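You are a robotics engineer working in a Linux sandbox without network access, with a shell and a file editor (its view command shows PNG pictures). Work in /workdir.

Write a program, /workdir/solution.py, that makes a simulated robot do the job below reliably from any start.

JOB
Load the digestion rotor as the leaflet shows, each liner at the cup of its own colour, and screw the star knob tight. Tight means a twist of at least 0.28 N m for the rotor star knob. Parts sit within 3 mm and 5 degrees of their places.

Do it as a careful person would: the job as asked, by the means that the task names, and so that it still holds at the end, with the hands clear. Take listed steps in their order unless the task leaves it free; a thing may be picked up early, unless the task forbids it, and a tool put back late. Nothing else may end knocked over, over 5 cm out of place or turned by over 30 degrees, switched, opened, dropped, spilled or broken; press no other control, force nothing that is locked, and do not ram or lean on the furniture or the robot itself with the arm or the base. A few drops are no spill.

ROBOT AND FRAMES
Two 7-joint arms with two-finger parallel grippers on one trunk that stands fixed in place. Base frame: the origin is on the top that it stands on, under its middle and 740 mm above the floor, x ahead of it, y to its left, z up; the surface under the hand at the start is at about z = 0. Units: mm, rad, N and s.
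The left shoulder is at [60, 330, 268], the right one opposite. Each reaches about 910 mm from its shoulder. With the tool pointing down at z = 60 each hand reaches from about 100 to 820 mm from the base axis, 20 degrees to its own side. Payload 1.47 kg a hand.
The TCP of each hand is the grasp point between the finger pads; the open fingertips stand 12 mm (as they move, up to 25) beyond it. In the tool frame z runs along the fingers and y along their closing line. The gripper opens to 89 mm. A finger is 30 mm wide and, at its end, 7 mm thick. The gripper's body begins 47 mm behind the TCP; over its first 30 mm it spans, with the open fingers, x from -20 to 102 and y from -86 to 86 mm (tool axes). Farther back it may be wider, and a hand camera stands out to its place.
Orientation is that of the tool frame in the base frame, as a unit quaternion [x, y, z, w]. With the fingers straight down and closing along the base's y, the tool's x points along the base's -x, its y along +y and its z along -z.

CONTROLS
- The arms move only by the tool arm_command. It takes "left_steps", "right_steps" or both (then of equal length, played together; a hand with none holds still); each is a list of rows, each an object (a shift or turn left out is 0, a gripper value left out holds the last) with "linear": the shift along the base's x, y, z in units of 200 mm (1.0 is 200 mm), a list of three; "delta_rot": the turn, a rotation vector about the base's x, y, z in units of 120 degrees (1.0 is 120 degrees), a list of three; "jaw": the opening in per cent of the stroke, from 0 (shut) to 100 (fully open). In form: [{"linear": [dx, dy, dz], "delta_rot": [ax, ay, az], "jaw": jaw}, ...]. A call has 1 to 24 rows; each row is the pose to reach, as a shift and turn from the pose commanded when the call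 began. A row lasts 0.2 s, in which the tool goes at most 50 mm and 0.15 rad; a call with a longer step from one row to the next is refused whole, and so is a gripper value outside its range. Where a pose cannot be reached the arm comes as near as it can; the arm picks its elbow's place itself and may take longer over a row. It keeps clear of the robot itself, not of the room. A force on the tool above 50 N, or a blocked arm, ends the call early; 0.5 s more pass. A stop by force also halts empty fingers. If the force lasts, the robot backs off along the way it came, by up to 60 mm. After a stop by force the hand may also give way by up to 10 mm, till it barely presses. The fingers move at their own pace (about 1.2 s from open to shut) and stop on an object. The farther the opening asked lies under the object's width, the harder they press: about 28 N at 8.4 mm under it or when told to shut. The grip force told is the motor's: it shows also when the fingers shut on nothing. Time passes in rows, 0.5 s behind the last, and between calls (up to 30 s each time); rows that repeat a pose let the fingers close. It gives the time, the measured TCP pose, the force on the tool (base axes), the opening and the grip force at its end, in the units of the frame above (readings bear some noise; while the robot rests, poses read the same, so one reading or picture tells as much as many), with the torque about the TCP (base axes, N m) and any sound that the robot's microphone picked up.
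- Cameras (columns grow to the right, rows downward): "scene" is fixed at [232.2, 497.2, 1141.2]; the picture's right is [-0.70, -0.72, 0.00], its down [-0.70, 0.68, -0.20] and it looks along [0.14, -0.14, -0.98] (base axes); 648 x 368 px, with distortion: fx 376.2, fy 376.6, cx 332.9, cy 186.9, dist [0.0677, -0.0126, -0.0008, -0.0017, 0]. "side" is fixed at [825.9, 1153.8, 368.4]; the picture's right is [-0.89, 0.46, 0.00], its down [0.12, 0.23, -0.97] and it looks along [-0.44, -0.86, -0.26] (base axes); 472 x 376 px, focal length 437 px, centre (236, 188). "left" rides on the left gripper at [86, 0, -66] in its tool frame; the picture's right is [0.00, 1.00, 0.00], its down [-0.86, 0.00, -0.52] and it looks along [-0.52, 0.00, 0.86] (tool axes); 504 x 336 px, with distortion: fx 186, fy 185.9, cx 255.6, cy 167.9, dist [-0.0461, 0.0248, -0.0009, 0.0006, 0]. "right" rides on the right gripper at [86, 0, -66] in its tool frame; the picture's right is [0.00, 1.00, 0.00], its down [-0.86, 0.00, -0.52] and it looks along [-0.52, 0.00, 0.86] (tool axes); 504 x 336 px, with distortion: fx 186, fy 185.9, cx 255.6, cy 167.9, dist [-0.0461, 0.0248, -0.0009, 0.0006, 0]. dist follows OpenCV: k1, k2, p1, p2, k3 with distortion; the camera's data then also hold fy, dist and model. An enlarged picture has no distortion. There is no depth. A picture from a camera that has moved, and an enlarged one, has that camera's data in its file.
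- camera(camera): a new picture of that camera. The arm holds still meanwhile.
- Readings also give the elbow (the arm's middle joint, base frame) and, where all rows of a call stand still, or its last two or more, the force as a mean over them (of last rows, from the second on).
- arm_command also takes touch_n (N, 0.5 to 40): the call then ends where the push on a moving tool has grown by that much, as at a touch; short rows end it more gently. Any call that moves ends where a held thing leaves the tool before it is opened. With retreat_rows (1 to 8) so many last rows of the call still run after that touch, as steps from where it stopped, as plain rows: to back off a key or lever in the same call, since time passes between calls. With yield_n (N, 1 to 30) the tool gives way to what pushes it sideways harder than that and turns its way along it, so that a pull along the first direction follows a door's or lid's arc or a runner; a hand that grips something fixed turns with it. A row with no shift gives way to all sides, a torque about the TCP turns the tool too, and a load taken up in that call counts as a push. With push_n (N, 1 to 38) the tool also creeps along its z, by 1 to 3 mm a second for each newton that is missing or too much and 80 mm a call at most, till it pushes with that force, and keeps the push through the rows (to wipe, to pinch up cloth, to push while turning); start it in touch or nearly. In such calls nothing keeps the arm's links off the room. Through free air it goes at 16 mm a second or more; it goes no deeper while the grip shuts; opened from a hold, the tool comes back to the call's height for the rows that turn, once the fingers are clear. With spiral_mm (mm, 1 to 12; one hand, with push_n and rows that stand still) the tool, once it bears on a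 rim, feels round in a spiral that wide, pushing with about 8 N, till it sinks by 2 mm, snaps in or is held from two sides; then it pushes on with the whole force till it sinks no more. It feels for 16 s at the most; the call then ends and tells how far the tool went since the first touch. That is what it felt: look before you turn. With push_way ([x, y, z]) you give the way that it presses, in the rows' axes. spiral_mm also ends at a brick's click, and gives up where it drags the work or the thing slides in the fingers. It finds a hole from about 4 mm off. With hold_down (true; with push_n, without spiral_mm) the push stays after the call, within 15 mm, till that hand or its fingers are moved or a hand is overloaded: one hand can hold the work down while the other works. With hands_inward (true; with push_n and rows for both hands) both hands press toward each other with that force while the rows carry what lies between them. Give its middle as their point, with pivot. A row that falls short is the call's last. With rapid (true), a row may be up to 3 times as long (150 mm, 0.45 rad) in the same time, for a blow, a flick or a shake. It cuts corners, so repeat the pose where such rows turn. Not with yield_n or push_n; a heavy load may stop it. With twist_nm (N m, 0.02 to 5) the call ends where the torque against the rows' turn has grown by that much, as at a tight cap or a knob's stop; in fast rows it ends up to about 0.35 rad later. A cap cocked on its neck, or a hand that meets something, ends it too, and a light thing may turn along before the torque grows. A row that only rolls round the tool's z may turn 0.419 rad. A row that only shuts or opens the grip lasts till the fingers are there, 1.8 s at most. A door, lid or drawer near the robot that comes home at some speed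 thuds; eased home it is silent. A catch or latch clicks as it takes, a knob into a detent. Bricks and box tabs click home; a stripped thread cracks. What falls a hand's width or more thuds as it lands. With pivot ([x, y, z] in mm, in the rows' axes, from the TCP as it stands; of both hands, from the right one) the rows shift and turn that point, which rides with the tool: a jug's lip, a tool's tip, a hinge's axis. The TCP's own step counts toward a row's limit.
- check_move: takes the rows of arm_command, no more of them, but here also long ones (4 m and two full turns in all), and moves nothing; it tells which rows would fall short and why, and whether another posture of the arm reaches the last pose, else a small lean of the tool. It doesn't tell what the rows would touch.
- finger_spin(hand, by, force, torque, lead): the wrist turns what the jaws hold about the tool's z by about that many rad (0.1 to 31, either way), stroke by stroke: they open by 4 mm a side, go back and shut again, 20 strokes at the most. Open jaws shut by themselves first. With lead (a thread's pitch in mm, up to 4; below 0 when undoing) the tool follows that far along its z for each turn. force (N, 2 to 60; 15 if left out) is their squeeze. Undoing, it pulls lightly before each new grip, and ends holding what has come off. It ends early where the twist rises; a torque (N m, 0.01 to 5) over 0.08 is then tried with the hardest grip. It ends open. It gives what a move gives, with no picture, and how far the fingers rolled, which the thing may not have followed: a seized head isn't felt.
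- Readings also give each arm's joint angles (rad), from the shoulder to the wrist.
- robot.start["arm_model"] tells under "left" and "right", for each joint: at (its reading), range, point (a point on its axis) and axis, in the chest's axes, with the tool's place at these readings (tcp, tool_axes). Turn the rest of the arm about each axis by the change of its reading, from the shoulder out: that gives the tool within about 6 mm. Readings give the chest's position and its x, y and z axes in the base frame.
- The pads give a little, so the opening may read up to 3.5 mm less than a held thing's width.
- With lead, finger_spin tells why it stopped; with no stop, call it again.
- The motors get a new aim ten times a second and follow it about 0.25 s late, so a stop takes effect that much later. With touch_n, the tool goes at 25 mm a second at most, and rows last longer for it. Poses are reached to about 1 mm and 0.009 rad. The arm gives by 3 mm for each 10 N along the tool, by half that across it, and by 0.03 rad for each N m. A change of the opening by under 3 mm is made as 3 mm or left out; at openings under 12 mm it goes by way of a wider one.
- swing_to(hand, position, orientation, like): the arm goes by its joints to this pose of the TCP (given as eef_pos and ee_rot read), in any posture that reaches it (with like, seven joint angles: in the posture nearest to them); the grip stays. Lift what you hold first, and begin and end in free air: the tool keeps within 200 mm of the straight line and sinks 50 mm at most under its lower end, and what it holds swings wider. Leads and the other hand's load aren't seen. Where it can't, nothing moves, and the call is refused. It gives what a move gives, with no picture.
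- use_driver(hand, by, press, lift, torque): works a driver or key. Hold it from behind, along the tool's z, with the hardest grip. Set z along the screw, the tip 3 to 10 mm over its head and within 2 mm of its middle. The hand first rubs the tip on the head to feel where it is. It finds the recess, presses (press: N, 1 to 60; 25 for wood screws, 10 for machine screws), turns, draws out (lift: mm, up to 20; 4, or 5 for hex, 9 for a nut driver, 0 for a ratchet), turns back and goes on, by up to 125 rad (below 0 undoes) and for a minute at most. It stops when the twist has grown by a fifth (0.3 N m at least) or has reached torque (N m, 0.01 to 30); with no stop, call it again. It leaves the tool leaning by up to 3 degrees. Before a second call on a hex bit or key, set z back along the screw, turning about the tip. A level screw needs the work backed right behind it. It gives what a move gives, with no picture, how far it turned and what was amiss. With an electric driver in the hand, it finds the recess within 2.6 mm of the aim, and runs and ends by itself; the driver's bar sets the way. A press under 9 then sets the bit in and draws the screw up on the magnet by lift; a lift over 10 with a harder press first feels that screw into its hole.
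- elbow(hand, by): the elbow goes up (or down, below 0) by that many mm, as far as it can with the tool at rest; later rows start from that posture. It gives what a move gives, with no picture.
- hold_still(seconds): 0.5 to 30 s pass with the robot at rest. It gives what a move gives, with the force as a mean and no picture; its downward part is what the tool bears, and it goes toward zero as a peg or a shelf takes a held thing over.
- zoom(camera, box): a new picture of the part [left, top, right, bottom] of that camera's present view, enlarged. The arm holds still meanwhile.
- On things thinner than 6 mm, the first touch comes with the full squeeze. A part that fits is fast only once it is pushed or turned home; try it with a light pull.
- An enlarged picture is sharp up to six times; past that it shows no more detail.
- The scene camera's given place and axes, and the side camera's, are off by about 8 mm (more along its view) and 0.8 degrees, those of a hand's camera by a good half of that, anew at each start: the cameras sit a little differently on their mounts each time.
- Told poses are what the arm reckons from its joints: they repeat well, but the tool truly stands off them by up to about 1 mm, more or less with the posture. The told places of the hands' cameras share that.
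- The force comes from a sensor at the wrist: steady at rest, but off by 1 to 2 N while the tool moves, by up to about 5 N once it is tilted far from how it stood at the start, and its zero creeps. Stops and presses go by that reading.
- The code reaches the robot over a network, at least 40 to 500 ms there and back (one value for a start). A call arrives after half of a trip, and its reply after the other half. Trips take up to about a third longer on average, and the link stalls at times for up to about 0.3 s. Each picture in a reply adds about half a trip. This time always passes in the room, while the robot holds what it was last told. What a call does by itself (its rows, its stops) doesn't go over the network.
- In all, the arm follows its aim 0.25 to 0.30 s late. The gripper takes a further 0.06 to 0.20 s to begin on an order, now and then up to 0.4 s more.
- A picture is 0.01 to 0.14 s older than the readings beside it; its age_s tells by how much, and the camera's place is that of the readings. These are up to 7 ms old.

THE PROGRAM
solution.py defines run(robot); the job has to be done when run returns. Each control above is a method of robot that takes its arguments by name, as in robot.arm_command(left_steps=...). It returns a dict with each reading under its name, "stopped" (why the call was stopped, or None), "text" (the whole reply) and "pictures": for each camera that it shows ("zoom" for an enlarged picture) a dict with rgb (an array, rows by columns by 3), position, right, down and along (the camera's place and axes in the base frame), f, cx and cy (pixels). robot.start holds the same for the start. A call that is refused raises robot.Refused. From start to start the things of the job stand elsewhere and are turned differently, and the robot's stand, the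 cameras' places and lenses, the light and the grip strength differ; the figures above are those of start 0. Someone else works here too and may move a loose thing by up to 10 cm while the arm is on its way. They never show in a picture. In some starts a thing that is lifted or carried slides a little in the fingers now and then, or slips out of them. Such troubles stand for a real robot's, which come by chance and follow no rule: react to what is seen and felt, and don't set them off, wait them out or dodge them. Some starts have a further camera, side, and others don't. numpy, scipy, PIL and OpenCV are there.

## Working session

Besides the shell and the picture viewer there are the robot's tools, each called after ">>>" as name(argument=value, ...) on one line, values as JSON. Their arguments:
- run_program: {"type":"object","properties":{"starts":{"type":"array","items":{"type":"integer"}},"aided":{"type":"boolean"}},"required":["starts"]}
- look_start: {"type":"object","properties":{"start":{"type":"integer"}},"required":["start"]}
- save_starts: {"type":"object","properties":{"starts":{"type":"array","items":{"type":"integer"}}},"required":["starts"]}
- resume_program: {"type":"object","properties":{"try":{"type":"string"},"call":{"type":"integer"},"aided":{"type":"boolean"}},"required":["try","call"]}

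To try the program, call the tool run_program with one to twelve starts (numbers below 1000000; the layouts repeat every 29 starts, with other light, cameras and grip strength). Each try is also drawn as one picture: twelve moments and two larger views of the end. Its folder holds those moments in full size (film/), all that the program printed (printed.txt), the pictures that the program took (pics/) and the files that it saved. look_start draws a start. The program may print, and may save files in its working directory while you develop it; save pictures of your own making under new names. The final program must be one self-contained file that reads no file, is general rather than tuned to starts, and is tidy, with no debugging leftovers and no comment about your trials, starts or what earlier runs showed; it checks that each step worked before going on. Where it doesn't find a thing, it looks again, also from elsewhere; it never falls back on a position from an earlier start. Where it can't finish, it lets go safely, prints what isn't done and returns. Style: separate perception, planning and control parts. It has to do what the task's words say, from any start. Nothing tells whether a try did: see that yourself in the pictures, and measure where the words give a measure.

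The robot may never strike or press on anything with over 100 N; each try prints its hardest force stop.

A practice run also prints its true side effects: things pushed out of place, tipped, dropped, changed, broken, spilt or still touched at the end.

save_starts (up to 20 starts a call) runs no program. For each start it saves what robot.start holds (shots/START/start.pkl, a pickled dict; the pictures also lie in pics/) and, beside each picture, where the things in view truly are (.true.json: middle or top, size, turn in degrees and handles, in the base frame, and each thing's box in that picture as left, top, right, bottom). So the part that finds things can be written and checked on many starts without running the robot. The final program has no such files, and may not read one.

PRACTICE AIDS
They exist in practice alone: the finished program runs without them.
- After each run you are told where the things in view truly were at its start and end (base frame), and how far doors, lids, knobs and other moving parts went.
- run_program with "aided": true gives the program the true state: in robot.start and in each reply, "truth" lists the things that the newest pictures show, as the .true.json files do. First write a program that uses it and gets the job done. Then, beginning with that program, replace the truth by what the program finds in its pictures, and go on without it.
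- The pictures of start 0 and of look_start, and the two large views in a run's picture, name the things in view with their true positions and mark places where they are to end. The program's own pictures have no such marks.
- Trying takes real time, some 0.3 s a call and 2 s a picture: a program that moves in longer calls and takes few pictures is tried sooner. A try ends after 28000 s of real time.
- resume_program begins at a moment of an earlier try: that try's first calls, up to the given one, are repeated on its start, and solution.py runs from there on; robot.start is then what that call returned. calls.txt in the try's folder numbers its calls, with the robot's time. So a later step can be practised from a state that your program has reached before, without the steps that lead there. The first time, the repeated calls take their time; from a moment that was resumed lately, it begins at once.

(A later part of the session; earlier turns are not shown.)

```bash
cd /workdir && cat src/i_job.py
```

```text
# ======================================================================================
# The job
# ======================================================================================

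class Unfinished(Exception):
    """The job can't be carried on."""


class RotorInDoubt(Trouble):
    """The rotor, or what is on it, is not as it was thought to be."""


class GripInDoubt(Trouble):
    """The held part may not sit in the fingers as it was thought to."""


SETBACKS = Trouble, ValueError, cv2.error   # a fit that breaks down is tried again, too
SEAT_HEIGHTS = {SLEEVE: 14.0, LINER: 14.0, LID: 110.0, CROSS: 123.0, KNOB: 153.0}   # of a seated part's underside
AIMED_TWIST, LEAST_TWIST = 0.43, 0.34   # N m, both with a margin over the 0.28 that is asked
SUPPORTS = {LINER: SLEEVE, LID: LINER}
GOOD_PLAN = 6.0   # the worth from which no better plan is looked for
HANDY = -10.0     # the worth from which a grip on a fallen part is likely to stand it up
SURE = 0.6   # the outline score from which a thing counts as seen


@dataclass(frozen=True)
class Seat:
    """Where a part belongs: at one of the four cups, or on the spindle."""
    kind: Kind
    cup: int = None
    colour: str = None

    def __str__(self):
        return self.kind.name + (f" at the {self.colour} cup" if self.colour else "")

    @property
    def pose(self):
        """In the rotor's frame."""
        middle = np.zeros(3) if self.cup is None else CUP_CIRCLE * toward(self.cup * np.pi / 2)
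        return Pose.standing(*middle[:2], SEAT_HEIGHTS[self.kind])

    @property
    def rim(self):
        """The height at which the part's underside meets what it goes into or over."""
        if self.kind in SUPPORTS:
            return SEAT_HEIGHTS[SUPPORTS[self.kind]] + SUPPORTS[self.kind].height
        return CUP_TOP if self.kind is SLEEVE else SPINDLE_TOP

    @property
    def hover(self):
        """The height at which the part's underside is carried over the rotor."""
        return max(OVER_ROTOR, self.rim + (55 if self.kind is CROSS else 35))

    def let_go(self, hold):
        """How far over its seat a part is let go: a liner slides the last bit, since fingers can't follow it into its sleeve."""
        if self.kind is not LINER:
            return 0.0
        lowest = hold.inverse().place(hand_skin(GRIPS[LINER].width))[:, 2].min()
        return max(self.rim + 3.0 - self.pose.p[2] - lowest, 0.0)

    def holds(self, part):
        """Whether a part, with its pose in the rotor's frame, sits well within the tolerances."""
        off = part.middle - self.pose.place(part.kind.height / 2 * UP)
        askew = abs(wrap(part.pose.yaw, np.pi / 2)) if part.kind is CROSS else 0.0
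        return level_distance(off, 0) < 2.7 and abs(off[2]) < 2.4 and max(part.pose.tilt, askew) < 0.06

    def bears(self, part):
        """Whether a part, with its pose in the rotor's frame, is on this seat, well or not."""
        return part.pose.tilt < 0.1 and level_distance(part.pose.p, self.pose.p) < 5 and -5 < part.pose.p[2] - self.pose.p[2] < 13

    def takes(self, part):
        return part.kind is self.kind and (part.kind is not LINER or part.colour == self.colour)


@dataclass
class Plan:
    """How a part is to be taken."""
    worth: float
    hand: Hand
    part: Thing
    tool: Pose
    width: float    # of the part where it is gripped
    spare: float = PICK_SPARE
    direct: bool = False   # whether this grip can also seat it


class Bench:
    """What is known of the table, and the looking that keeps it up to date."""

    def __init__(self, robot):
        self.robot = robot
        self.hands = [Hand(robot, side) for side in ("left", "right")]
        self.hand, self.idle = self.hands
        self.rotor = self.leaflet = self.colours = None
        self.doubt = 35.0
        self.loose = []     # parts on the table
        self.lost = []      # parts that are no longer where they were last seen
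        self.loaded = {}    # seat: part, with its pose in the rotor's frame
        self.table = []     # spots where parts have stood

    # ---- What is known

    def assembly(self):
        return dict(zip(self.loaded, carried(self.rotor.pose, self.loaded.values())))

    def things(self):
        return [self.rotor, *self.assembly().values(), *self.loose]

    def room(self, other_arm=None):
        """What is in the way of the working arm, or of the idle one if the other arm's shape is given."""
        other_arm = self.idle.shape() if other_arm is None else other_arm
        return Room(self.things() + self.lost + MAST + other_arm, self.leaflet, self.doubt)

    def room_for(self, hand):
        """What will be in a hand's way once it is the working one."""
        return self.room() if hand is self.hand else self.room(self.hand.arm.shape(self.berths(self.hand)[0]))

    def berths(self, hand):
        other = next(other for other in self.hands if other is not hand)
        return parking_poses(hand.arm, self.room([]), np.linspace(other.arm.shoulder, self.rotor.pose.p, 8))

    def screens(self, but=None):
        """What may hide a thing from the working hand's camera."""
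        hand = self.hand
        near = [fingers(hand.tool, hand.gap)] + ([hand.load] if hand.held else [])
        return [thing for thing in self.things() + MAST + hand.shape(0.0)[:2] + near
                if but is None or thing.kind is not but.kind or np.linalg.norm(thing.pose.p - but.pose.p) > 12]

    def free_spots(self, arm, room):
        """Spots of the table to leave a part at, those with much room round them and easy to reach first."""
        spots = np.array([(a + b) / 2 for a, b in itertools.combinations_with_replacement(self.table, 2)]) * [1, 1, 0]
        worth = np.minimum(room.distance(spots + 10 * UP), 90)
        worth -= 0.2 * np.maximum(np.abs(level_distance(spots, arm.shoulder) - 430) - 110, 0) + 0.03 * level_distance(spots, self.rotor.pose.p)
        chosen = []
        for spot in spots[np.argsort(-worth)]:
            if len(chosen) < 15 and all(level_distance(spot, other) > 50 for other in chosen):
                chosen.append(spot)
        return chosen

    def missing(self):
        """The kinds of which fewer parts are known than the kit has."""
        known = [*self.loose, *self.loaded.values(), *([self.hand.held] if self.hand.held else [])]
        return [kind for kind, count in KIT.items() if sum(part.kind is kind for part in known) < count]

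    # ---- The first survey

    def survey(self):
        self.find_rotor_and_leaflet()
        self.hands.sort(key=lambda hand: level_distance(hand.arm.shoulder, self.rotor.pose.p))
        self.take_over(self.hands[0])
        pictures = []
        for picture in self.tour(self.rotor.pose.p, 350.0):
            pictures.append(picture)
            self.look_for_standing(picture)
        leaflet, evidence = refine_leaflet(pictures, self.leaflet)
        if evidence > 0.4:
            self.leaflet, self.doubt = leaflet, 6.0
        self.search()

    def find_rotor_and_leaflet(self):
        pictures = [Picture(self.robot.start["pictures"][name]) for name in ("scene", "left", "right")]
        for roll in (0.0, 1.6, -1.6, None):
            self.leaflet, evidence = find_leaflet(pictures[-6:])
            centre = self.leaflet.place([0, -150, 0]) if evidence > 0.35 else np.array([350.0, 0, 0])
            pose, self.colours, score = max((find_rotor(picture, centre, 450) for picture in pictures[-3:]),
                                            key=lambda found: found[2])
            if evidence > 0.35 and score > 0.5:
                self.rotor = Thing(ROTOR, pose)
                return
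            if roll is not None:
                for hand in self.hands:
                    start = polar(hand.arm, hand.tool)
                    with suppress(Trouble):
                        hand.follow([polar_leg(hand.arm, start, np.array([start[0], 300, 500, roll, 0, 0, 0]))])
                pictures += [Picture(self.robot.camera(camera="scene")["pictures"]["scene"])]
                pictures += [hand.picture() for hand in self.hands]
        raise Unfinished("the rotor and its leaflet were not found")

    def take_over(self, hand):
        """Makes a hand the working one, with the other arm parked."""
        self.hand, self.idle = sorted(self.hands, key=lambda other: other is not hand)
        for goal in self.berths(self.idle)[:12]:
            with suppress(Trouble):
                self.idle.travel(goal, self.room(hand.shape()))
                break
        if not hand.calibrated:
            self.calibrate()

    def visit(self, spot, height):
        """Takes the hand over a spot with its camera on four sides in turn, yielding at each."""
        rolls = np.array([-2.2, -0.75, 0.75, 2.2]) * (-1 if self.hand.arm.roll(self.hand.tool) > 0 else 1)
        for roll in rolls:
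            goal = viewing_pose(self.hand.arm, self.room(), spot, height, roll, self.hand.skin())
            if goal is not None:
                with suppress(Trouble):
                    self.hand.travel(goal, self.room())
                    yield

    def tour(self, spot, height):
        return (self.hand.picture() for _ in self.visit(spot, height))

    def calibrate(self):
        """Finds how the hand's camera sits on its mount, and with that the rotor's true place."""
        for height in (265.0, 310.0, 240.0, 285.0):
            self.hand.mount[:] = 0
            sightings = []
            for _ in self.visit(self.rotor.pose.p, height):
                picture = self.hand.close_up(self.rotor.pose.place(arc(115 if sightings else 140, 12, 16)[0]))
                rotor = self.sight_rotor(picture, 27.0)
                if rotor is not None:
                    sightings.append((picture, rotor))
                    self.rotor = Thing(ROTOR, Pose.standing(*rotor.pose.p[:2], yaw=rotor.pose.yaw))
            if len(sightings) >= 3:
                rotor, misfit = fit_mount(sightings, self.rotor, self.loaded.values())
                log("calibration", self.hand.side, self.hand.mount[:3] * 1e3, self.hand.mount[3:], misfit, [t.score for _, t in sightings])
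                if misfit < 0.45:
                    self.rotor, self.hand.calibrated = rotor, True
                    return
        raise Unfinished("the rotor could not be measured")

    def sight_rotor(self, picture, depth):
        """The rotor as it appears in a picture, from a camera whose distance is in doubt by `depth`; or None."""
        riders = self.loaded.values()
        if riders:
            rotor, colours = find_loaded_rotor(picture, self.rotor, riders, self.colours), self.colours
        else:
            pose, colours, _ = find_rotor(picture, self.rotor.pose.p, 130)
            quarter = colours.index(self.colours[0])
            rotor, colours = Thing(ROTOR, pose @ Pose.standing(0, 0, yaw=quarter * np.pi / 2)), colours[quarter:] + colours[:quarter]
        rotor = settle_at_any_depth(picture, rotor, carried(rotor.pose, riders), 4.5, depth)
        rotor = fit_pose(picture, rotor, carried(rotor.pose, riders), HELD if depth else STANDING)
        log("sight rotor", rotor.score, rotor.pose.p, rotor.pose.yaw)
        if rotor.score < 0.4:
            return None
        self.colours = colours
        return rotor

    def check_rotor(self):
        """Looks at the rotor from above until it is seen; returns whether it has moved."""
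        before = self.rotor.pose
        for _ in self.visit(before.p, 330.0):
            rotor = self.sight_rotor(self.hand.close_up(before.place(arc(200, 12, 16)[0])), 0.0)
            if rotor is not None:
                self.rotor = Thing(ROTOR, Pose.standing(*rotor.pose.p[:2], yaw=rotor.pose.yaw))
                return level_distance(rotor.pose.p, before.p) > 4 or abs(wrap(rotor.pose.yaw - before.yaw)) > 0.05
        raise Unfinished("the rotor is no longer to be seen")

    # ---- Keeping track of the loose parts

    def bare_room(self):
        """What stands on the table and stays there when an arm moves."""
        return replace(self.room(), things=self.things() + MAST + [hand.shape(0.0)[0] for hand in self.hands])

    def admit(self, picture, part):
        """Counts a part in if a close-up bears it out and it is none of those already known."""
        if part.kind is LINER:
            part.colour = band_colour(picture, part, self.screens())
        known = [*self.loose, *self.assembly().values()]
        named = part.kind is not LINER or part.colour not in [other.colour for other in known] + [None]
        apart = all(np.linalg.norm(part.middle - other.middle) > 24 for other in known)
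        log("found", part.kind.name, part.middle, np.degrees(part.pose.tilt), part.score, part.colour, coloured_like(picture, part), apart)
        if part.score > SURE and named and apart and coloured_like(picture, part):
            self.loose.append(part)
            self.lost = [other for other in self.lost if other.kind in self.missing()]
            return True
        return False

    def look_for_standing(self, picture):
        """Adds the missing parts that a wide picture hints at."""
        room = self.bare_room()
        hints = find_parts(picture, self.missing(), self.rotor.pose.p, 640, self.screens(), room.could_stand)
        for hint in [hint for hint in hints if hint.score > 0.35][:20]:
            if hint.kind in self.missing() and room.in_front(hint.top, picture.pose.p):
                close = self.hand.close_up(thing_skin(hint))
                part = fit_pose(close, settle(close, hint, self.screens(), 7.5, any_yaw=True), self.screens(), STANDING)
                if self.admit(close, part) and not self.lost:
                    self.table.append(part.pose.p)

    def look_for_fallen(self, spot):
        """Adds the lost parts that lie round a spot, on the table or on other things."""
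        room, screens = self.bare_room(), self.screens()
        picture = self.hand.close_up(spot * [1, 1, 0] + arc(190.0, 20.0, 16)[0])
        eye = picture.pose.p
        debug_picture(picture, [], [], "search")

        def could_lie(middles):
            return (room.distance(middles, 30.0) > 5) & ~hidden(middles, eye, room.things) & room.in_front(middles, eye)

        for perched, kind in itertools.product((False, True), KIT):
            if not any(part.kind is kind for part in self.lost) or perched and level_distance(spot, self.rotor.pose.p) > 150:
                continue
            search = (self.rotor.pose.p, 120.0, PERCHES) if perched else (spot, 240.0, RESTS[kind])
            for hint in find_fallen(picture, kind, *search, could_lie)[:4]:
                log("fallen?", kind.name, hint.middle, np.degrees(hint.pose.tilt), hint.score)
                if kind in self.missing():
                    close = self.hand.close_up(thing_skin(hint, 1.3))
                    part = settle_fallen(close, hint, screens, 8.0)
                    debug_picture(close, [part], screens, "fallen")
                    if shown_share(close, part, screens) > 0.5:
< truncated lines 302-602 >
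...n from there: to its seat or, if it lies, to standing."""
        if part.upright:
            plan = self.best_plan(self.seat_of(part), [part.shifted(-part.lowest * UP)])
            return plan is not None and plan.direct
        return not part.kind.long or any(worth > HANDY for worth, _ in self.righting_options(self.hand, part))

    def glance_at_held(self):
        """Brings the held part's pose up to date if it can be made out."""
        hand = self.hand
        with suppress(Trouble):
            self.measure_held(hand.close_up(thing_skin(hand.load, 1.5)))
        self.check_grip()

    def set_aside(self):
        """Leaves the held part on the table."""
        bench, hand = self.bench, self.hand
        self.glance_at_held()
        planned = self.set_down_pose()
        place = planned @ hand.held.pose
        log("set down", hand.held.kind.name, place.p, np.degrees(place.tilt), polar(hand.arm, planned))
        with self.trying(planned):
            hand.travel(planned.raised(OVER_PARTS), bench.room())
            self.glance_at_held()
            tool = place @ hand.held.pose.inverse()
            if not tool.is_near(planned, 8.0, 0.06):
                raise Trouble("the part has slid in the fingers")
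            hand.check_way(tool)
            hand.move(tool.raised(30), 25.0)
            hand.feel_down(tool.raised(-tool.place(hand_skin(round(hand.gap)))[:, 2].min() - 5), [tool.p[2]])
        self.check_grip()
        part = hand.load
        log("  down", hand.tool.p - tool.p, hand.read("contact_force"), hand.read("joint angles"))
        hand.release()
        if part.upright and abs(part.lowest) < 6:
            bench.loose.append(replace(part, pose=Pose.standing(*part.pose.p[:2], yaw=part.pose.yaw)))
        else:
            bench.lost.append(part)
        hand.move(tool.raised(OVER_PARTS), 30.0)
        bench.search(far=False)

    # ---- Seating a part

    def measure_held(self, picture):
        hand = self.hand
        self.check_grip()
        shade = fingers(hand.tool, hand.gap - 4.0)   # right beside the pads, a part's edges are lost in their shade
        seen = find_held(picture, hand.load, hand.tool, [shade])
        change = hand.held.pose.inverse() @ hand.tool.inverse() @ seen.pose  # dev
        log("held", seen.score, "shift", change.p, "turn", Rotation.from_matrix(change.R).as_rotvec(degrees=True), "gap", hand.gap)
        debug_picture(picture, [seen], [shade], "held")
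        if seen.score < (0.5 if seen.pose.is_near(hand.load.pose, 4.0, 0.1) else SURE):
            raise GripInDoubt("the part in the fingers could not be made out")
        hand.held = replace(hand.held, pose=hand.tool.inverse() @ seen.pose)

    def measure(self, picture, thing, slack):
        screens = self.bench.screens(thing)
        seen = fit_pose(picture, settle(picture, thing, screens, 4.5), screens, slack)
        log("measure", thing.kind.name, seen.score, "shift", seen.pose.p - thing.pose.p, "top", seen.top - thing.top, "tilt", np.degrees(seen.pose.tilt))
        debug_picture(picture, [seen], screens, "measure")
        if seen.score < 0.35:
            raise RotorInDoubt(f"the {thing.kind.name} is not where it was")
        return seen

    def aim(self, seat, place, whole):
        """Measures the held part and its seat in one picture; returns the part's pose when seated."""
        bench, hand = self.bench, self.hand
        below = replace(seat, kind=SUPPORTS.get(seat.kind))
        support = bench.rotor if whole or below not in bench.loaded else bench.assembly()[below]
        picture = hand.close_up(np.vstack([thing_skin(hand.load), thing_skin(support)]))
        self.measure_held(picture)
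        seen = self.measure(picture, support, STANDING if support is bench.rotor else LEANING)
        if support is bench.rotor:
            bench.rotor = replace(seen, pose=Pose.standing(*seen.pose.p, yaw=seen.pose.yaw))
            middle = bench.rotor.pose.place(seat.pose.p)
        else:
            middle = seen.top + (seat.pose.p[2] - seat.rim) * UP
            ideal = (bench.rotor.pose.place(seat.pose.p) - middle) * [1, 1, 0]
            middle += ideal * min(0.4 / np.linalg.norm(ideal), 1.0)
        yaw = place.yaw - (wrap(place.yaw - bench.rotor.pose.yaw, np.pi / 2) if seat.kind is CROSS else 0)
        return Pose.standing(*middle, yaw=yaw)

    def insert(self, seat):
        bench, hand = self.bench, self.hand
        options = self.put_options(hand, seat, hand.held, hand.width)
        if not options:
            raise Trouble("this grip can't seat the part")
        if seat.kind is KNOB:
            options.sort(key=lambda option: -min(hand.arm.roll(option[1]), 2.1) - min(option[0], 8))
        tool = options[0][1]
        self.tried.append(tool)
        log("put", seat, options[0][0], polar(hand.arm, tool))
        place = tool @ hand.held.pose
        hand.travel(tool.raised(seat.hover - place.p[2]), bench.room())
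        place = self.aim(seat, place, whole=True)
        hover = min(seat.hover, seat.rim + (55 if seat.kind is CROSS else 35)) - place.p[2]
        for _ in range(3):
            hand.move(place.raised(hover) @ hand.held.pose.inverse(), 25.0)
            place = self.aim(seat, place, whole=False)
            log("  off", hand.load.pose.p - place.p, np.degrees(hand.load.pose.tilt), hand.read("joint angles"))
            if level_distance(hand.load.pose.p, place.p) < 1.5 and hand.load.pose.tilt < 0.03:
                break
        tool = place @ hand.held.pose.inverse()
        hand.check_way(tool.raised(seat.let_go(hand.held.pose)))
        rim = tool.p[2] + seat.rim - seat.pose.p[2]
        hand.move(tool.raised(rim - tool.p[2] + 8), 15.0)
        edges = [rim, tool.p[2]] + {CROSS: [tool.p[2] + 15], KNOB: [rim - 5]}.get(seat.kind, [])
        free = THREAD_LENGTH if seat.kind is KNOB else seat.let_go(hand.held.pose)
        touched = False
        for touch in (4.0, 7.0, 10.0):
            touched |= hand.feel_down(tool.raised(free - (0.0 if seat.kind is LINER and free > 2 else 5.0)), edges, touch)
            self.check_grip()
            if hand.tool.p[2] < tool.p[2] + free + 1.5 or hand.read("contact_force")[2] > 6:
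                break
        short = hand.tool.p[2] - tool.p[2] - free
        log("  down", touched, "short", short, hand.tool.p - tool.p, hand.read("contact_force"), hand.gap)
        if short > 3.5:
            hand.move(hand.tool.raised(hover - free - short), 10.0)
            raise GripInDoubt(f"the part stopped {short:.0f} mm short of its seat")
        if not touched and not free:
            hand.move(hand.tool.raised(hover - short), 10.0)
            raise RotorInDoubt("the part did not meet its seat")
        if seat.kind is KNOB:
            hand.twist(max(free_turns(hand.arm, bench.room(), hand.tool)[1] * KNOB_STEP, -4.5), axis=place.p, push_n=5.0)
            log("  twisted", hand.tool.p - tool.p, hand.read("contact_force"))
        pose = hand.load.pose.raised(0.0 if seat.kind is KNOB else -free - short)
        bench.loaded[seat] = replace(hand.held, pose=bench.rotor.pose.inverse() @ pose)
        hand.release()
        hand.move(hand.tool.raised(max(70.0, OVER_ROTOR + 25 - hand.tool.p[2])), 20.0)

    def sight(self, seat):
        """Measures a loaded part from where the hand is or, failing that, from other sides."""
        bench, hand = self.bench, self.hand
        for _ in itertools.chain([None], bench.visit(bench.assembly()[seat].pose.p, 265.0)):
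            part = bench.assembly()[seat]
            with suppress(Trouble):
                picture = hand.close_up(thing_skin(part))
                seen = self.measure_knob(picture, part) if seat.kind is KNOB else self.measure(picture, part, LEANING)
                log("  coloured", coloured_like(picture, seen))
                if seen.score > (SURE if seat.kind is KNOB else 0.75) or seen.score > 0.5 and coloured_like(picture, seen):
                    bench.loaded[seat] = replace(seen, pose=bench.rotor.pose.inverse() @ seen.pose)
                    return seen
        return None

    def inspect(self, seat):
        """Checks that a part sits in its place, and takes it out again if not."""
        bench, hand = self.bench, self.hand
        part = self.sight(seat)
        if part is None:
            bench.lost.append(bench.assembly()[seat])
            del bench.loaded[seat]
            raise Trouble("the part is not in its seat")
        log("  seated", seat, bench.loaded[seat].pose.p - seat.pose.p, np.degrees(part.pose.tilt))
        if seat.kind is KNOB or seat.holds(bench.loaded[seat]):
            return
        room = bench.room().cleared(part.pose.p, SLEEVE, LINER, part.kind)
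        for lean in np.radians(LEANS):
            for _, tool in pick_poses(hand.arm, room, part, lean, GRIPS[part.kind].depths[-1])[:1]:
                rise = seat.hover - part.pose.p[2]
                hand.set_gap(GRIPS[part.kind].width + RELEASE_SPARE)
                hand.travel(tool.raised(rise), bench.room())
                self.grip(part, tool, GRIPS[part.kind].width)
                self.unstick()
                del bench.loaded[seat]
                hand.move(tool.raised(rise), 8.0)
                raise Trouble("the part sat off its place")
        raise Unfinished(f"the {seat} sits off its place")

    # ---- The knob

    def measure_knob(self, picture, knob):
        """The knob on the spindle, at any height of the thread and any turn."""
        screens = self.bench.screens(knob)
        guesses = [replace(knob, pose=Pose.standing(*knob.pose.p[:2], SEAT_HEIGHTS[KNOB] + height))
                   for height in np.arange(0, THREAD_LENGTH + 1, 1.5)]
        seen = max((settle(picture, guess, screens, 4.5, any_yaw=True) for guess in guesses), key=lambda thing: thing.score)
        seen = fit_pose(picture, seen, screens, UPRIGHT)
        log("knob off axis", seen.pose.p - self.bench.rotor.pose.p)
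        log("measure knob", seen.score, seen.pose.p - knob.pose.p, seen.pose.p[2], seen.pose.yaw)
        debug_picture(picture, [seen], screens, "knob")
        if seen.score < 0.35:
            raise Trouble("the knob could not be made out")
        return seen

    def tighten(self):
        """Runs the knob down its thread, stroke by stroke, and tightens it; returns the twist."""
        bench, hand, seat = self.bench, self.hand, Seat(KNOB)
        knob = self.sight(seat)
        if knob is None:
            self.checked.discard(seat)
            raise Trouble("the knob is not to be seen on the spindle")
        room = bench.room().cleared(knob.pose.p, KNOB)
        grips = pick_poses(hand.arm, room, knob, 0.0, 13.0, rise=70.0)
        if not grips:
            raise Unfinished("the knob is out of the hand's reach")
        wrench = Wrench(hand, grips[0][1], *free_turns(hand.arm, room, grips[0][1]))
        log("wrench", wrench.stroke, knob.pose.p[2])
        hand.set_gap(GRIPS[KNOB].width + PICK_SPARE)
        hand.travel(wrench.tool.raised(70), bench.room())
        hand.move(wrench.tool.raised(25), 25.0)
        if hand.feel_down(wrench.tool, touch=5.0):
            raise Trouble("the fingers met something on the way down")
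        twist, left = 0.0, knob.pose.p[2] - seat.pose.p[2]
        for _ in range(80):
            if wrench.run(slowly=left - wrench.sunk < 2.0):
                twist = wrench.tighten(AIMED_TWIST)
            if twist >= LEAST_TWIST or wrench.sunk > left + 4.0:
                break
        hand.set_gap(GRIPS[KNOB].width + PICK_SPARE)
        hand.move(hand.tool.raised(70), 20.0)
        if twist < LEAST_TWIST:
            raise Trouble("the knob did not come tight")
        if self.sight(seat) is None or abs(bench.loaded[seat].pose.p[2] - seat.pose.p[2]) > 2.4:
            raise Trouble("the knob is tight but not down on the cross")
        return twist

    # ---- After trouble

    def recover(self, seat, trouble):
        """Gets the hand back into free air, and the knowledge of the table up to date."""
        bench, hand = self.bench, self.hand
        if hand.held and not hand.grips:
            part, hand.held = hand.load, None
            log("lost at", part.pose.p, hand.gap)
            if level_distance(part.pose.p, bench.rotor.pose.p) < 150:
                self.doubt_last_step()
            if seat and seat.takes(part) and level_distance(part.pose.p, bench.rotor.pose.place(seat.pose.p)) < 12:
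                bench.loaded[seat] = replace(part, pose=seat.pose)
            else:
                bench.lost.append(replace(part, pose=Pose.standing(*part.pose.p[:2])))
        self.back_off()
        bench.review(hand.picture())
        if isinstance(trouble, (RotorInDoubt, GripInDoubt)) and bench.check_rotor():
            self.doubt_last_step()
        if hand.held is None:
            bench.search(far=False)
        elif isinstance(trouble, GripInDoubt):
            self.set_aside()

    def doubt_last_step(self):
        """Has the parts that lie uppermost on the rotor inspected again."""
        kinds = [seat.kind for seat in self.bench.loaded]
        self.checked = {seat for seat in self.checked if seat.kind is not kinds[-1]}

    def back_off(self):
        """Opens empty fingers, and lifts the hand over the parts on the table."""
        hand = self.hand
        if hand.held is None:
            hand.set_gap(max(hand.gap + 3, hand.width + RELEASE_SPARE))
        lowest = hand.tool.place(hand.skin())[:, 2].min()
        with suppress(Trouble):
            if lowest < OVER_PARTS:
                hand.move(hand.tool.raised(OVER_PARTS - lowest), 20.0)

    # ---- The end

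    def outstanding(self):
        """The steps that are not done."""
        if self.bench.rotor is None:
            return ["everything"]
        return [str(seat) for seat in self.seats() if seat not in self.checked] + ["tightening the knob"]

    def stand_back(self):
        """Sets down what is still held, and takes the hand well clear of the things."""
        hand = self.hand
        for _ in range(3):
            if hand.held and hand.grips:
                with suppress(Unfinished, *SETBACKS):
                    self.back_off()
                    self.set_aside()
        with suppress(Trouble):
            if hand.held and hand.grips:
                hand.feel_down(hand.tool.raised(-hand.load.lowest - 5))
                hand.release()
            hand.held = None
            self.back_off()
            hand.move(hand.tool.raised(max(OVER_ROTOR + 120 - hand.tool.p[2], 0)))


def run(robot):
    loader = Loader(Bench(robot))
    try:
        loader.bench.survey()
        log("parts", [(part.kind.name, part.colour, part.pose.p.round()[:2].tolist()) for part in loader.bench.loose], loader.bench.missing())
        loader.work()
        print(f"The rotor is loaded and the knob tightened to {loader.twist:.2f} N m.")
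    except (Unfinished, *SETBACKS) as reason:
        print(f"Stopped because {reason}. Not done: {', '.join(loader.outstanding())}.")
    loader.stand_back()
```

```bash
cd /workdir && sed -n 296,610p src/i_job.py
```

```text
                log("fallen?", kind.name, hint.middle, np.degrees(hint.pose.tilt), hint.score)
                if kind in self.missing():
                    close = self.hand.close_up(thing_skin(hint, 1.3))
                    part = settle_fallen(close, hint, screens, 8.0)
                    debug_picture(close, [part], screens, "fallen")
                    if shown_share(close, part, screens) > 0.5:
                        self.admit(close, part)

    def review(self, picture):
        """Brings the parts that a picture shows well up to date; those that are gone are looked for in it."""
        for part in list(self.loose):
            screens = self.screens(part)
            if picture.scale(part.top) < 0.5 or level_distance(part.top, picture.pose.p) > 260 \
                    or shown_share(picture, part, screens) < (0.7 if part.stands else 0.5):
                continue
            if part.stands:
                view, seen = picture, fit_pose(picture, settle(picture, part, screens, 6.0), screens, STANDING)
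                seen.pose = Pose.standing(*seen.pose.p[:2], yaw=seen.pose.yaw)
            else:
                view = self.hand.close_up(thing_skin(part, 1.3))
                seen = find_again(view, part, screens, 8.0)
                log("review fallen", seen.kind.name, seen.middle, seen.middle - part.middle, np.degrees(seen.pose.tilt), seen.score)
                debug_picture(view, [seen], screens, "review")
            if seen.score > 0.7 or seen.score > (0.35 if part.stands else 0.5) and coloured_like(view, seen):
                part.pose, part.score = seen.pose, seen.score
            else:
                log("gone", part.kind.name, part.pose.p, seen.score)
                self.loose.remove(part)
                self.lost.append(part)
        if self.missing():
            self.look_for_standing(picture)

    def search(self, far=True):
        """Looks round the spots where parts were lost and then, if `far`, all over the table, until all parts are known."""
        spots = [part.pose.p for part in self.lost]
        if far:
            grid = self.leaflet.place([(across, back, 0) for across in (-560, -190, 190, 560) for back in (-380, -20)])
            spots += sorted([self.rotor.pose.p, *grid], key=lambda spot: level_distance(spot, self.rotor.pose.p))
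        for spot in spots:
            if not self.missing():
                return
            for picture in self.tour(spot, 320.0):
                self.review(picture)
                if self.lost:
                    self.look_for_fallen(spot)
                if not self.missing():
                    return


class Loader:
    """The steps of the leaflet."""
    TRIES = 10

    def __init__(self, bench):
        self.bench = bench
        self.checked = set()   # seats whose parts were seen to sit well
        self.tried = []        # tool poses that the present step has used
        self.twist = None      # of the knob, once it is tight

    @property
    def hand(self):
        return self.bench.hand

    def seats(self):
        """All seats in the leaflet's order; within a step, the cup that is most hemmed in by the robot comes first."""
        bench = self.bench
        cups = sorted(enumerate(bench.colours), key=lambda cup: level_distance(
            bench.rotor.pose.place(Seat(SLEEVE, *cup).pose.p), bench.hands[0].arm.shoulder))
        return [Seat(kind, *cup) for kind in (SLEEVE, LINER, LID) for cup in cups] + [Seat(CROSS), Seat(KNOB)]

    def work(self):
        """Goes through the steps in their order, trying again after any trouble."""
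        troubles = Counter()
        while self.twist is None:
            seat = next((seat for seat in self.seats() if seat not in self.checked), None)
            try:
                if seat is None:
                    self.twist = self.tighten()
                else:
                    self.load(seat)
            except SETBACKS as trouble:
                log("TRACE", "" if isinstance(trouble, Trouble) else __import__("traceback").format_exc())
                print(f"{seat or 'tightening'}: {trouble}")
                troubles[seat] += 1
                if troubles[seat] == self.TRIES:
                    raise Unfinished(f"{self.TRIES} tries at one step failed")
                with suppress(*SETBACKS):
                    self.recover(seat, trouble)

    def load(self, seat):
        if self.hand.held:
            self.check_grip()
            if not (seat.takes(self.hand.held) and self.put_options(self.hand, seat, self.hand.held, self.hand.width)):
                self.set_aside()
        if self.hand.held is None:
            self.fetch(seat)
        if seat not in self.bench.loaded:
            self.insert(seat)
        self.inspect(seat)
        self.checked.add(seat)
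        self.tried.clear()
        self.hand.wary = False

    @contextmanager
    def trying(self, tool):
        """Notes a tool pose that leads to trouble."""
        try:
            yield
        except Trouble:
            self.tried.append(tool)
            raise

    def untried_first(self, options):
        """Ranks (worth, tool pose) pairs anew, so that a second try differs from the first."""
        ranked = [(worth - 8 * sum(tool.is_near(other, 15.0, 0.15) for other in self.tried), tool) for worth, tool in options]
        return sorted(ranked, key=lambda option: -option[0])

    # ---- Taking a part

    def put_options(self, hand, seat, held, width, room=None):
        """Tool poses at which a hand seats a part held in this way, best first."""
        rotor, let_go = self.bench.rotor.pose, seat.let_go(held.pose)
        if -held.pose.R[2, 2] < np.cos(0.15 if seat.kind is KNOB else 0.65) or let_go > 32:
            return []
        place = rotor @ seat.pose.raised(let_go)
        outward = None if seat.cup is None else heading(place.p - rotor.p)
        room = (room or self.bench.room()).cleared(place.p, SLEEVE, LINER)
        turns = QUARTER_TURNS if seat.kind is CROSS else ANY_TURN
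        return self.untried_first(put_poses(hand.arm, room, held.pose, width + RELEASE_SPARE, place, turns,
                                            seat.hover - place.p[2], outward))

    def plans(self, hand, seat, parts):
        """Ways for a hand to take one of these standing parts for a seat."""
        plans, room, grip = [], self.bench.room_for(hand), GRIPS[seat.kind]
        styles = [(12 * abs(lean) + 9 * grip.depths.index(depth), lean, depth) for lean in np.radians(LEANS) for depth in grip.depths]
        for cost, lean, depth in sorted(styles, key=lambda style: style[0]):
            if any(plan.worth > max(11 - cost, 0) for plan in plans):
                break
            for part in parts:
                picks = self.untried_first(pick_poses(hand.arm, room, part, lean, depth))
                for worth, tool in picks[:3 if part.kind is CROSS else 1]:
                    puts = self.put_options(hand, seat, held_by(tool, part), grip.width, room)
                    worth = (min(worth, puts[0][0]) if puts else worth - 45) - cost - 4 * self.bench.hands.index(hand)
                    plans.append(Plan(worth, hand, part, tool, grip.width, direct=bool(puts)))
        return plans

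    def best_plan(self, seat, parts):
        """The best way to take one of these standing parts, with the arm nearer to the rotor if that does well; or None."""
        plans = []
        for hand in self.bench.hands:
            if not any(plan.worth > GOOD_PLAN for plan in plans):
                plans += self.plans(hand, seat, parts)
        return max(plans, key=lambda plan: plan.worth, default=None)

    def righting_options(self, hand, part, spare=PICK_SPARE):
        room = self.bench.room_for(hand)
        return self.untried_first(righting_poses(hand.arm, room, part, spare, self.bench.free_spots(hand.arm, room)))

    def righting_plan(self):
        """The best way to take a part that has fallen, or has landed on something; or None."""
        fallen, plans = [part for part in self.bench.loose if not part.stands], []
        for part in fallen:
            if part.upright and (plan := self.best_plan(self.seat_of(part), [part])):
                return replace(plan, direct=False)
        for hand, spare, part in itertools.product(self.bench.hands, (PICK_SPARE, 7.0), fallen):
            if not part.upright and not any(plan.worth > HANDY for plan in plans):
                cost = 6 * self.bench.hands.index(hand) + 0.5 * (PICK_SPARE - spare)
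                plans += [Plan(worth - cost, hand, part, tool, GRIPS[part.kind].girth, spare)
                          for worth, tool in self.righting_options(hand, part, spare)[:1]]
        return max(plans, key=lambda plan: plan.worth, default=None)

    def clearing_plan(self, parts):
        """A way to take away the standing part that is nearest to one of these; or None."""
        def nearness(other):
            return min(distance_to(part, thing_skin(other)).min() for part in parts)

        for other in sorted((other for other in self.bench.loose if other.stands and other not in parts), key=nearness):
            plan = self.best_plan(self.seat_of(other), [other]) if nearness(other) < 70 else None
            if plan is not None:
                return replace(plan, direct=False)
        return None

    def seat_of(self, part):
        return next(seat for seat in self.seats() if seat.takes(part) and seat not in self.bench.loaded)

    def count_in_seated(self):
        """Counts as loaded what was taken for loose, but is on its seat."""
        bench = self.bench
        for seat, part in itertools.product(self.seats(), list(bench.loose)):
            rider = carried(bench.rotor.pose.inverse(), [part])[0]
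            if seat not in bench.loaded and seat.takes(part) and seat.bears(rider):
                bench.loose.remove(part)
                bench.loaded[seat] = rider

    def fetch(self, seat):
        """Takes a part for an empty seat. Before that it stands up what has fallen, and moves what is in the way or badly placed."""
        bench = self.bench
        for _ in range(10):
            if seat not in bench.loaded and not any(map(seat.takes, bench.loose)):
                bench.search()
            self.count_in_seated()
            if seat in bench.loaded:
                return
            parts = list(filter(seat.takes, bench.loose))
            if not parts:
                raise Unfinished(f"no part was found for the {seat}")
            plan = self.righting_plan() or self.best_plan(seat, [part for part in parts if part.stands]) or self.clearing_plan(parts)
            if plan is None:
                raise Unfinished(f"the part for the {seat} is out of reach")
            log("choice", plan.hand.side, plan.worth, plan.direct)
            if plan.hand is not self.hand:
                bench.take_over(plan.hand)
            self.pick(plan)
            if plan.direct:
                return
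            self.set_aside()
        raise Trouble("no grip was found that can seat the part")

    def pick(self, plan):
        bench, hand, part = self.bench, self.hand, plan.part
        planned, gap = replace(part), plan.width + plan.spare
        hand.set_gap(gap)
        with self.trying(plan.tool):
            hand.travel(plan.tool.raised(OVER_PARTS), bench.room())
        bench.review(hand.picture())
        if part not in bench.loose:
            raise Trouble("the part is no longer where it was")
        if planned.upright and part.upright:
            tools = [plan.tool.shifted(part.pose.p - planned.pose.p) if not part.kind.period else part.pose @ planned.pose.inverse() @ plan.tool]
            options = best_descents(hand.arm, bench.room().without(part), tools, gap, OVER_PARTS)
        else:
            options = [] if planned.upright else self.righting_options(hand, part, plan.spare)
        if not options:
            raise Trouble("the way down to the part is not free")
        tool = max(options, key=lambda option: option[0] + 4 * option[1].is_near(plan.tool, 15.0, 0.15))[1]
        log("pick", part.kind.name, part.colour, part.pose.p, "moved", part.middle - planned.middle, part.score, polar(hand.arm, tool))
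        with self.trying(tool):
            if not tool.is_near(plan.tool, 15.0, 0.15):
                hand.travel(tool.raised(OVER_PARTS), bench.room())
            self.grip(part, tool, plan.width)
            self.unstick()
            bench.loose.remove(part)
            hand.move(tool.raised(OVER_PARTS), 30.0)
        self.check_grip()

    def grip(self, part, tool, width):
        """Comes down on a part from straight above, with a look just over it (and beside it, if it stands), and closes on it."""
        hand = self.hand
        hand.check_way(tool)
        hand.move(tool.raised(hand.tool.p[2] - tool.p[2]))
        brink = thing_skin(part)[:, 2].max() + 8 - tool.place(hand.skin())[:, 2].min()
        for stop in (tool.raised(brink), tool):
            if hand.feel_down(stop, touch=5.0) and hand.tool.p[2] > tool.p[2] + 2.0:
                raise Trouble("the fingers met something on the way down")
            if stop is not tool or part.stands:
                seen = self.confirm(part)
        hand.close_on(width)
        held = held_by(hand.tool, seen)
        hand.held = held.shifted(held.middle * [0, -1, 0])

    def confirm(self, part):
        """The part from close by, if it is still where the fingers are heading."""
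        picture, screens = self.hand.close_up(thing_skin(part, 1.3)), self.bench.screens(part)
        seen = fit_pose(picture, settle(picture, part, screens, 3.0), screens, STANDING if part.stands else LEANING)
        if seen.score < 0.4 and not part.stands:
            seen = find_again(picture, part, screens, 4.0)
        log("confirm", part.kind.name, seen.score, seen.middle - part.middle, shown_share(picture, part, screens))
        debug_picture(picture, [seen], screens, "confirm")
        if seen.score < 0.4 or level_distance(seen.middle, part.middle) > 4.5:
            raise Trouble("the part is no longer where it was")
        return seen

    def unstick(self):
        """Lifts a gripped part a little, and leaves it if it doesn't come freely."""
        hand = self.hand
        tool = hand.tool
        if hand.play(straight(tool, tool.raised(12), 4.0), touch_n=10.0) and hand.grips:
            hand.play([tool, tool])
            hand.release()
            raise Trouble("the part does not come free")

    def check_grip(self):
        if not self.hand.grips:
            raise Trouble("the part has left the fingers")

    # ---- Setting a part down

    def set_down_pose(self):
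        """A tool pose that leaves the held part on the table, as upright as may be, where a good grip is to be had if it can."""
        hand, room = self.hand, self.bench.room()
        gap, spots = hand.width + RELEASE_SPARE, self.bench.free_spots(hand.arm, room)
        for tilt, rest in rests_of(hand.held, gap):
            lying, tools = tilt > 1.3, []
            for spot in spots:
                options = put_poses(hand.arm, room, rest.inverse(), gap, Pose.standing(*spot), ANY_TURN[::4 if lying else 1], OVER_PARTS)
                for _, tool in self.untried_first(options)[:6 if lying else 1]:
                    part = carried(tool, [hand.held])[0]
                    if room.distance(thing_skin(part), 30.0).min() > 12:
                        tools.append(tool)
                        if self.is_handy(part):
                            return tool
            if tools:
                return tools[0]
        raise Unfinished(f"there is no free spot to set the {hand.held.kind.name} down")

    def is_handy(self, part):
        """Whether one grip would take a part on from there: to its seat or, if it lies, to standing."""
        if part.upright:
            plan = self.best_plan(self.seat_of(part), [part.shifted(-part.lowest * UP)])
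            return plan is not None and plan.direct
        return not part.kind.long or any(worth > HANDY for worth, _ in self.righting_options(self.hand, part))

    def glance_at_held(self):
        """Brings the held part's pose up to date if it can be made out."""
        hand = self.hand
```

```bash
cd /workdir && cat src/g_control.py
```

```text
# ======================================================================================
# Control
# ======================================================================================

class Trouble(Exception):
    """A step went otherwise than planned; after a new look it may be tried again."""


def straight(start, goal, step=40.0):
    """Tool poses a row apart along a straight line."""
    shift, rotation = goal.p - start.p, Rotation.from_matrix(goal.R @ start.R.T).as_rotvec()
    count = int(np.ceil(max(np.linalg.norm(shift) / step, np.linalg.norm(rotation) / 0.12, 1)))
    return [Pose(start.p + shift * i / count, spin(rotation * i / count) @ start.R) for i in range(1, count + 1)]


class Hand:
    """One arm with its gripper and camera."""
    ROWS_IN_A_CALL = 22

    def __init__(self, robot, side):
        self.robot, self.side, self.reading = robot, side, robot.start
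        chest = Pose(np.array(self.reading["chest position"]), np.array(self.reading["chest axes"]).T)
        self.arm = Linkage(self.reading["arm_model"][side], chest)
        self.mount = np.zeros(6)
        self.lens = Picture(self.reading["pictures"][side], self.mount)
        self.camera_in_tool = self.tool.inverse() @ self.lens.told
        self.calibrated = False
        self.wary = False  # after bumping into something, it moves slowly and stops at a touch
        self.held = None   # the part in the fingers, with its pose in the tool frame
        self.width = 0.0   # of what the fingers last closed on

    # ---- Readings

    def read(self, name):
        return np.asarray(self.reading[f"{self.side}_{name}"], float)

    @property
    def tool(self):
        return Pose(self.read("eef_pos"), Rotation.from_quat(self.read("ee_rot")).as_matrix())

    @property
    def gap(self):
        return float(self.read("finger_gap"))

    @property
    def load(self):
        """The held part, in the base frame."""
        return replace(self.held, pose=self.tool @ self.held.pose)

    def shape(self, spare=Linkage.KEEP_OUT):
        return self.arm.shape(self.tool, self.read("elbow"), spare)

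    def skin(self):
        """Points on the hand and on what it holds, which may slide down a little, in the tool frame."""
        skin = hand_skin(round(self.gap))
        return skin if self.held is None else np.vstack([skin, thing_skin(self.held), thing_skin(self.held) + [0, 0, 15]])

    @property
    def grips(self):
        """Whether the fingers press on something as wide as what they were to close on."""
        return -5.0 < self.gap - self.width < 3.0 and self.read("finger_force") > 5

    # ---- Pictures

    def picture(self):
        return Picture(self.robot.camera(camera=self.side)["pictures"][self.side], self.mount)

    def close_up(self, points):
        """An enlarged picture that holds these points."""
        view = copy(self.lens)
        view.told = self.tool @ self.camera_in_tool
        pixels = np.clip(view.project(points), 0, view.size)
        size = view.size * np.clip(((np.ptp(pixels, axis=0) + 8) / view.size).max(), 1 / 6, 1)
        corner = np.clip((pixels.min(0) + pixels.max(0) - size) / 2, 0, view.size - size)
        box = [int(round(edge)) for edge in (*corner, *(corner + size))]
        return Picture(self.robot.zoom(camera=self.side, box=box)["pictures"]["zoom"], self.mount)

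    # ---- Moves

    def rows(self, tools):
        now = self.tool
        return [{"linear": ((tool.p - now.p) / 200).tolist(),
                 "delta_rot": (Rotation.from_matrix(tool.R @ now.R.T).as_rotvec() / np.radians(120)).tolist()}
                for tool in tools]

    def call(self, method, **arguments):
        """One order to the robot; returns why it was stopped, or None."""
        try:
            self.reading = getattr(self.robot, method)(**arguments)
        except self.robot.Refused as refusal:
            raise Trouble(f"the robot refused a move: {refusal}")
        return self.reading["stopped"]

    def play(self, tools, **options):
        """Goes through tool poses, a row each; returns why it was stopped, or None."""
        calls = -(-len(tools) // self.ROWS_IN_A_CALL)
        for indices in np.array_split(np.arange(len(tools)), calls):
            stopped = self.call("arm_command", **{f"{self.side}_steps": self.rows([tools[i] for i in indices])}, **options)
            if stopped:
                return stopped
            if not self.tool.is_near(tools[indices[-1]], 9.0, 0.1):
                log("short", self.reading["text"][:400])
                raise Trouble("the hand fell short of its goal")
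        return None

    def check_way(self, goal):
        """Makes sure that the arm can go straight to a pose."""
        reply = self.robot.check_move(**{f"{self.side}_steps": self.rows(straight(self.tool, goal, 25.0))})
        if "fall short" in reply["text"]:
            log("check", reply["text"][:400])
            raise Trouble("the arm can't reach the pose")

    def follow(self, legs):
        """Goes along legs of tool poses, coming to rest at each corner."""
        tools = [tool for leg in legs for tool in leg + leg[-1:]]
        if not tools:
            return
        stopped = self.play(tools + tools[-1:], **({"touch_n": 15.0} if self.wary else {}))
        if stopped:
            self.wary |= "force" in stopped or "blocked" in stopped
            raise Trouble(f"a move was stopped: {stopped}")
        if not self.tool.is_near(tools[-1], 4.0, 0.055):
            raise Trouble("the hand fell short of its goal")

    def move(self, goal, step=40.0):
        self.follow([straight(self.tool, goal, step)])

    def travel(self, goal, room):
        """Goes to a pose by a way that keeps clear of the room, and puts the elbow up."""
        roll = -self.arm.sense * self.read("joint angles")[6]
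        legs = plan_way(self.arm, room, self.tool, goal, self.skin(), roll)
        if legs is None:
            raise Trouble("there is no free way")
        self.follow(legs)
        tool = self.tool
        if np.linalg.norm(self.arm.posture(tool.p, tool.R)[0][1] - self.read("elbow")) > 70:
            self.call("elbow", hand=self.side, by=200)

    def feel_down(self, goal, edges=(), touch=4.0):
        """Goes straight down to a pose, slowly past the given tool heights; returns whether it touched."""
        heights, z = [], self.tool.p[2]
        while z > goal.p[2]:
            room_below = min([z - edge - 3.0 for edge in edges if z > edge - 2.5], default=20.0)
            z = max(z - np.clip(room_below, 1.2, 20.0), goal.p[2])
            heights.append(z)
        return bool(heights) and self.play([goal.raised(z - goal.p[2]) for z in heights], touch_n=touch) is not None

    def twist(self, angle, step=0.25, pitch=0.0, axis=None, **options):
        """Turns the hand about an upright axis, following a thread's pitch; returns why it was stopped, or None."""
        arm = np.zeros(3) if axis is None else self.tool.p - axis
        rows = [{"linear": ((turn(turned) @ arm - arm + turned * pitch / (2 * np.pi) * UP) / 200).tolist(),
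                 "delta_rot": [0.0, 0.0, turned / np.radians(120)]}
                for turned in np.linspace(0, angle, int(np.ceil(abs(angle) / step)) + 1)[1:].tolist()]
        return self.call("arm_command", **{f"{self.side}_steps": rows}, **options) if rows else None

    def set_gap(self, gap):
        self.call("arm_command", **{f"{self.side}_steps": [{"jaw": float(np.clip(100 * gap / FULL_GAP, 0, 100))}]})

    def close_on(self, width):
        self.width = width
        self.set_gap(width - 10)
        log("gripped", self.gap, self.read("finger_force"), self.read("contact_force"))
        if not self.grips:
            raise Trouble("the fingers did not close on the part")

    def release(self):
        self.set_gap(self.width + RELEASE_SPARE)
        self.held = None


class Wrench:
    """A hand round the knob, which turns it clockwise in strokes between two limits (in knob steps from `tool`)."""

    def __init__(self, hand, tool, back, on):
        self.hand = hand
        self.tool = Pose(tool.p, turn(back * KNOB_STEP) @ tool.R)   # where the first stroke begins
        self.stroke = (back - on) * KNOB_STEP
        self.used = 0.0    # of the present stroke
        self.sunk = 0.0    # mm of thread since the start
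        self.zero = None   # the torque read with open fingers

    @property
    def twist(self):
        return self.hand.read("moment")[2] - self.zero

    def take_hold(self, needed):
        """Grips the knob with that much of the stroke still to come, going back for it if need be."""
        hand = self.hand
        if self.zero is not None and self.stroke - self.used >= needed:
            return
        hand.set_gap(GRIPS[KNOB].width + PICK_SPARE)
        back = KNOB_STEP * np.floor(self.used / KNOB_STEP + 0.1)
        if hand.twist(back, step=0.4):
            raise Trouble("the hand was stopped on its way back")
        self.used -= back
        hand.move(Pose(self.tool.p - self.sunk * UP, turn(hand.tool.yaw) @ DOWN))
        self.zero = hand.read("moment")[2]
        hand.close_on(GRIPS[KNOB].width)

    def turn_on(self, angle, **options):
        start = self.hand.tool.yaw
        stopped = self.hand.twist(-angle, pitch=THREAD_PITCH, **options)
        turned = (start - self.hand.tool.yaw + 0.3) % (2 * np.pi) - 0.3
        self.used += turned
        self.sunk += turned * THREAD_PITCH / (2 * np.pi)
        if angle > 0.02: log("  turned", angle, turned, self.sunk, self.hand.tool.p - self.tool.p + self.sunk * UP, self.hand.gap, self.hand.read("contact_force"), self.hand.read("moment"), self.twist)
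        return stopped

    def run(self, slowly):
        """Turns the knob on while it goes lightly; returns whether it met resistance."""
        self.take_hold(0.3)
        step = 0.11 if slowly else 0.25
        return self.turn_on(min(self.stroke - self.used, 22 * step), step=step, twist_nm=0.1) is not None

    def tighten(self, wanted):
        """Turns on in small steps until the twist is what is wanted; returns the greatest twist.

        A single reading chatters while the pads are loaded, so the twist is the mean of the last few.
        """
        self.take_hold(0.9)
        readings, best = [], 0.0
        while best < wanted and len(readings) < (55 if best > 0.15 else 30):
            self.turn_on(0.016)
            readings.append(self.twist)
            best = max(best, sum(readings[-7:]) / 7)
        log("  tight", best, len(readings), np.array(readings[-14:]))
        return best
```

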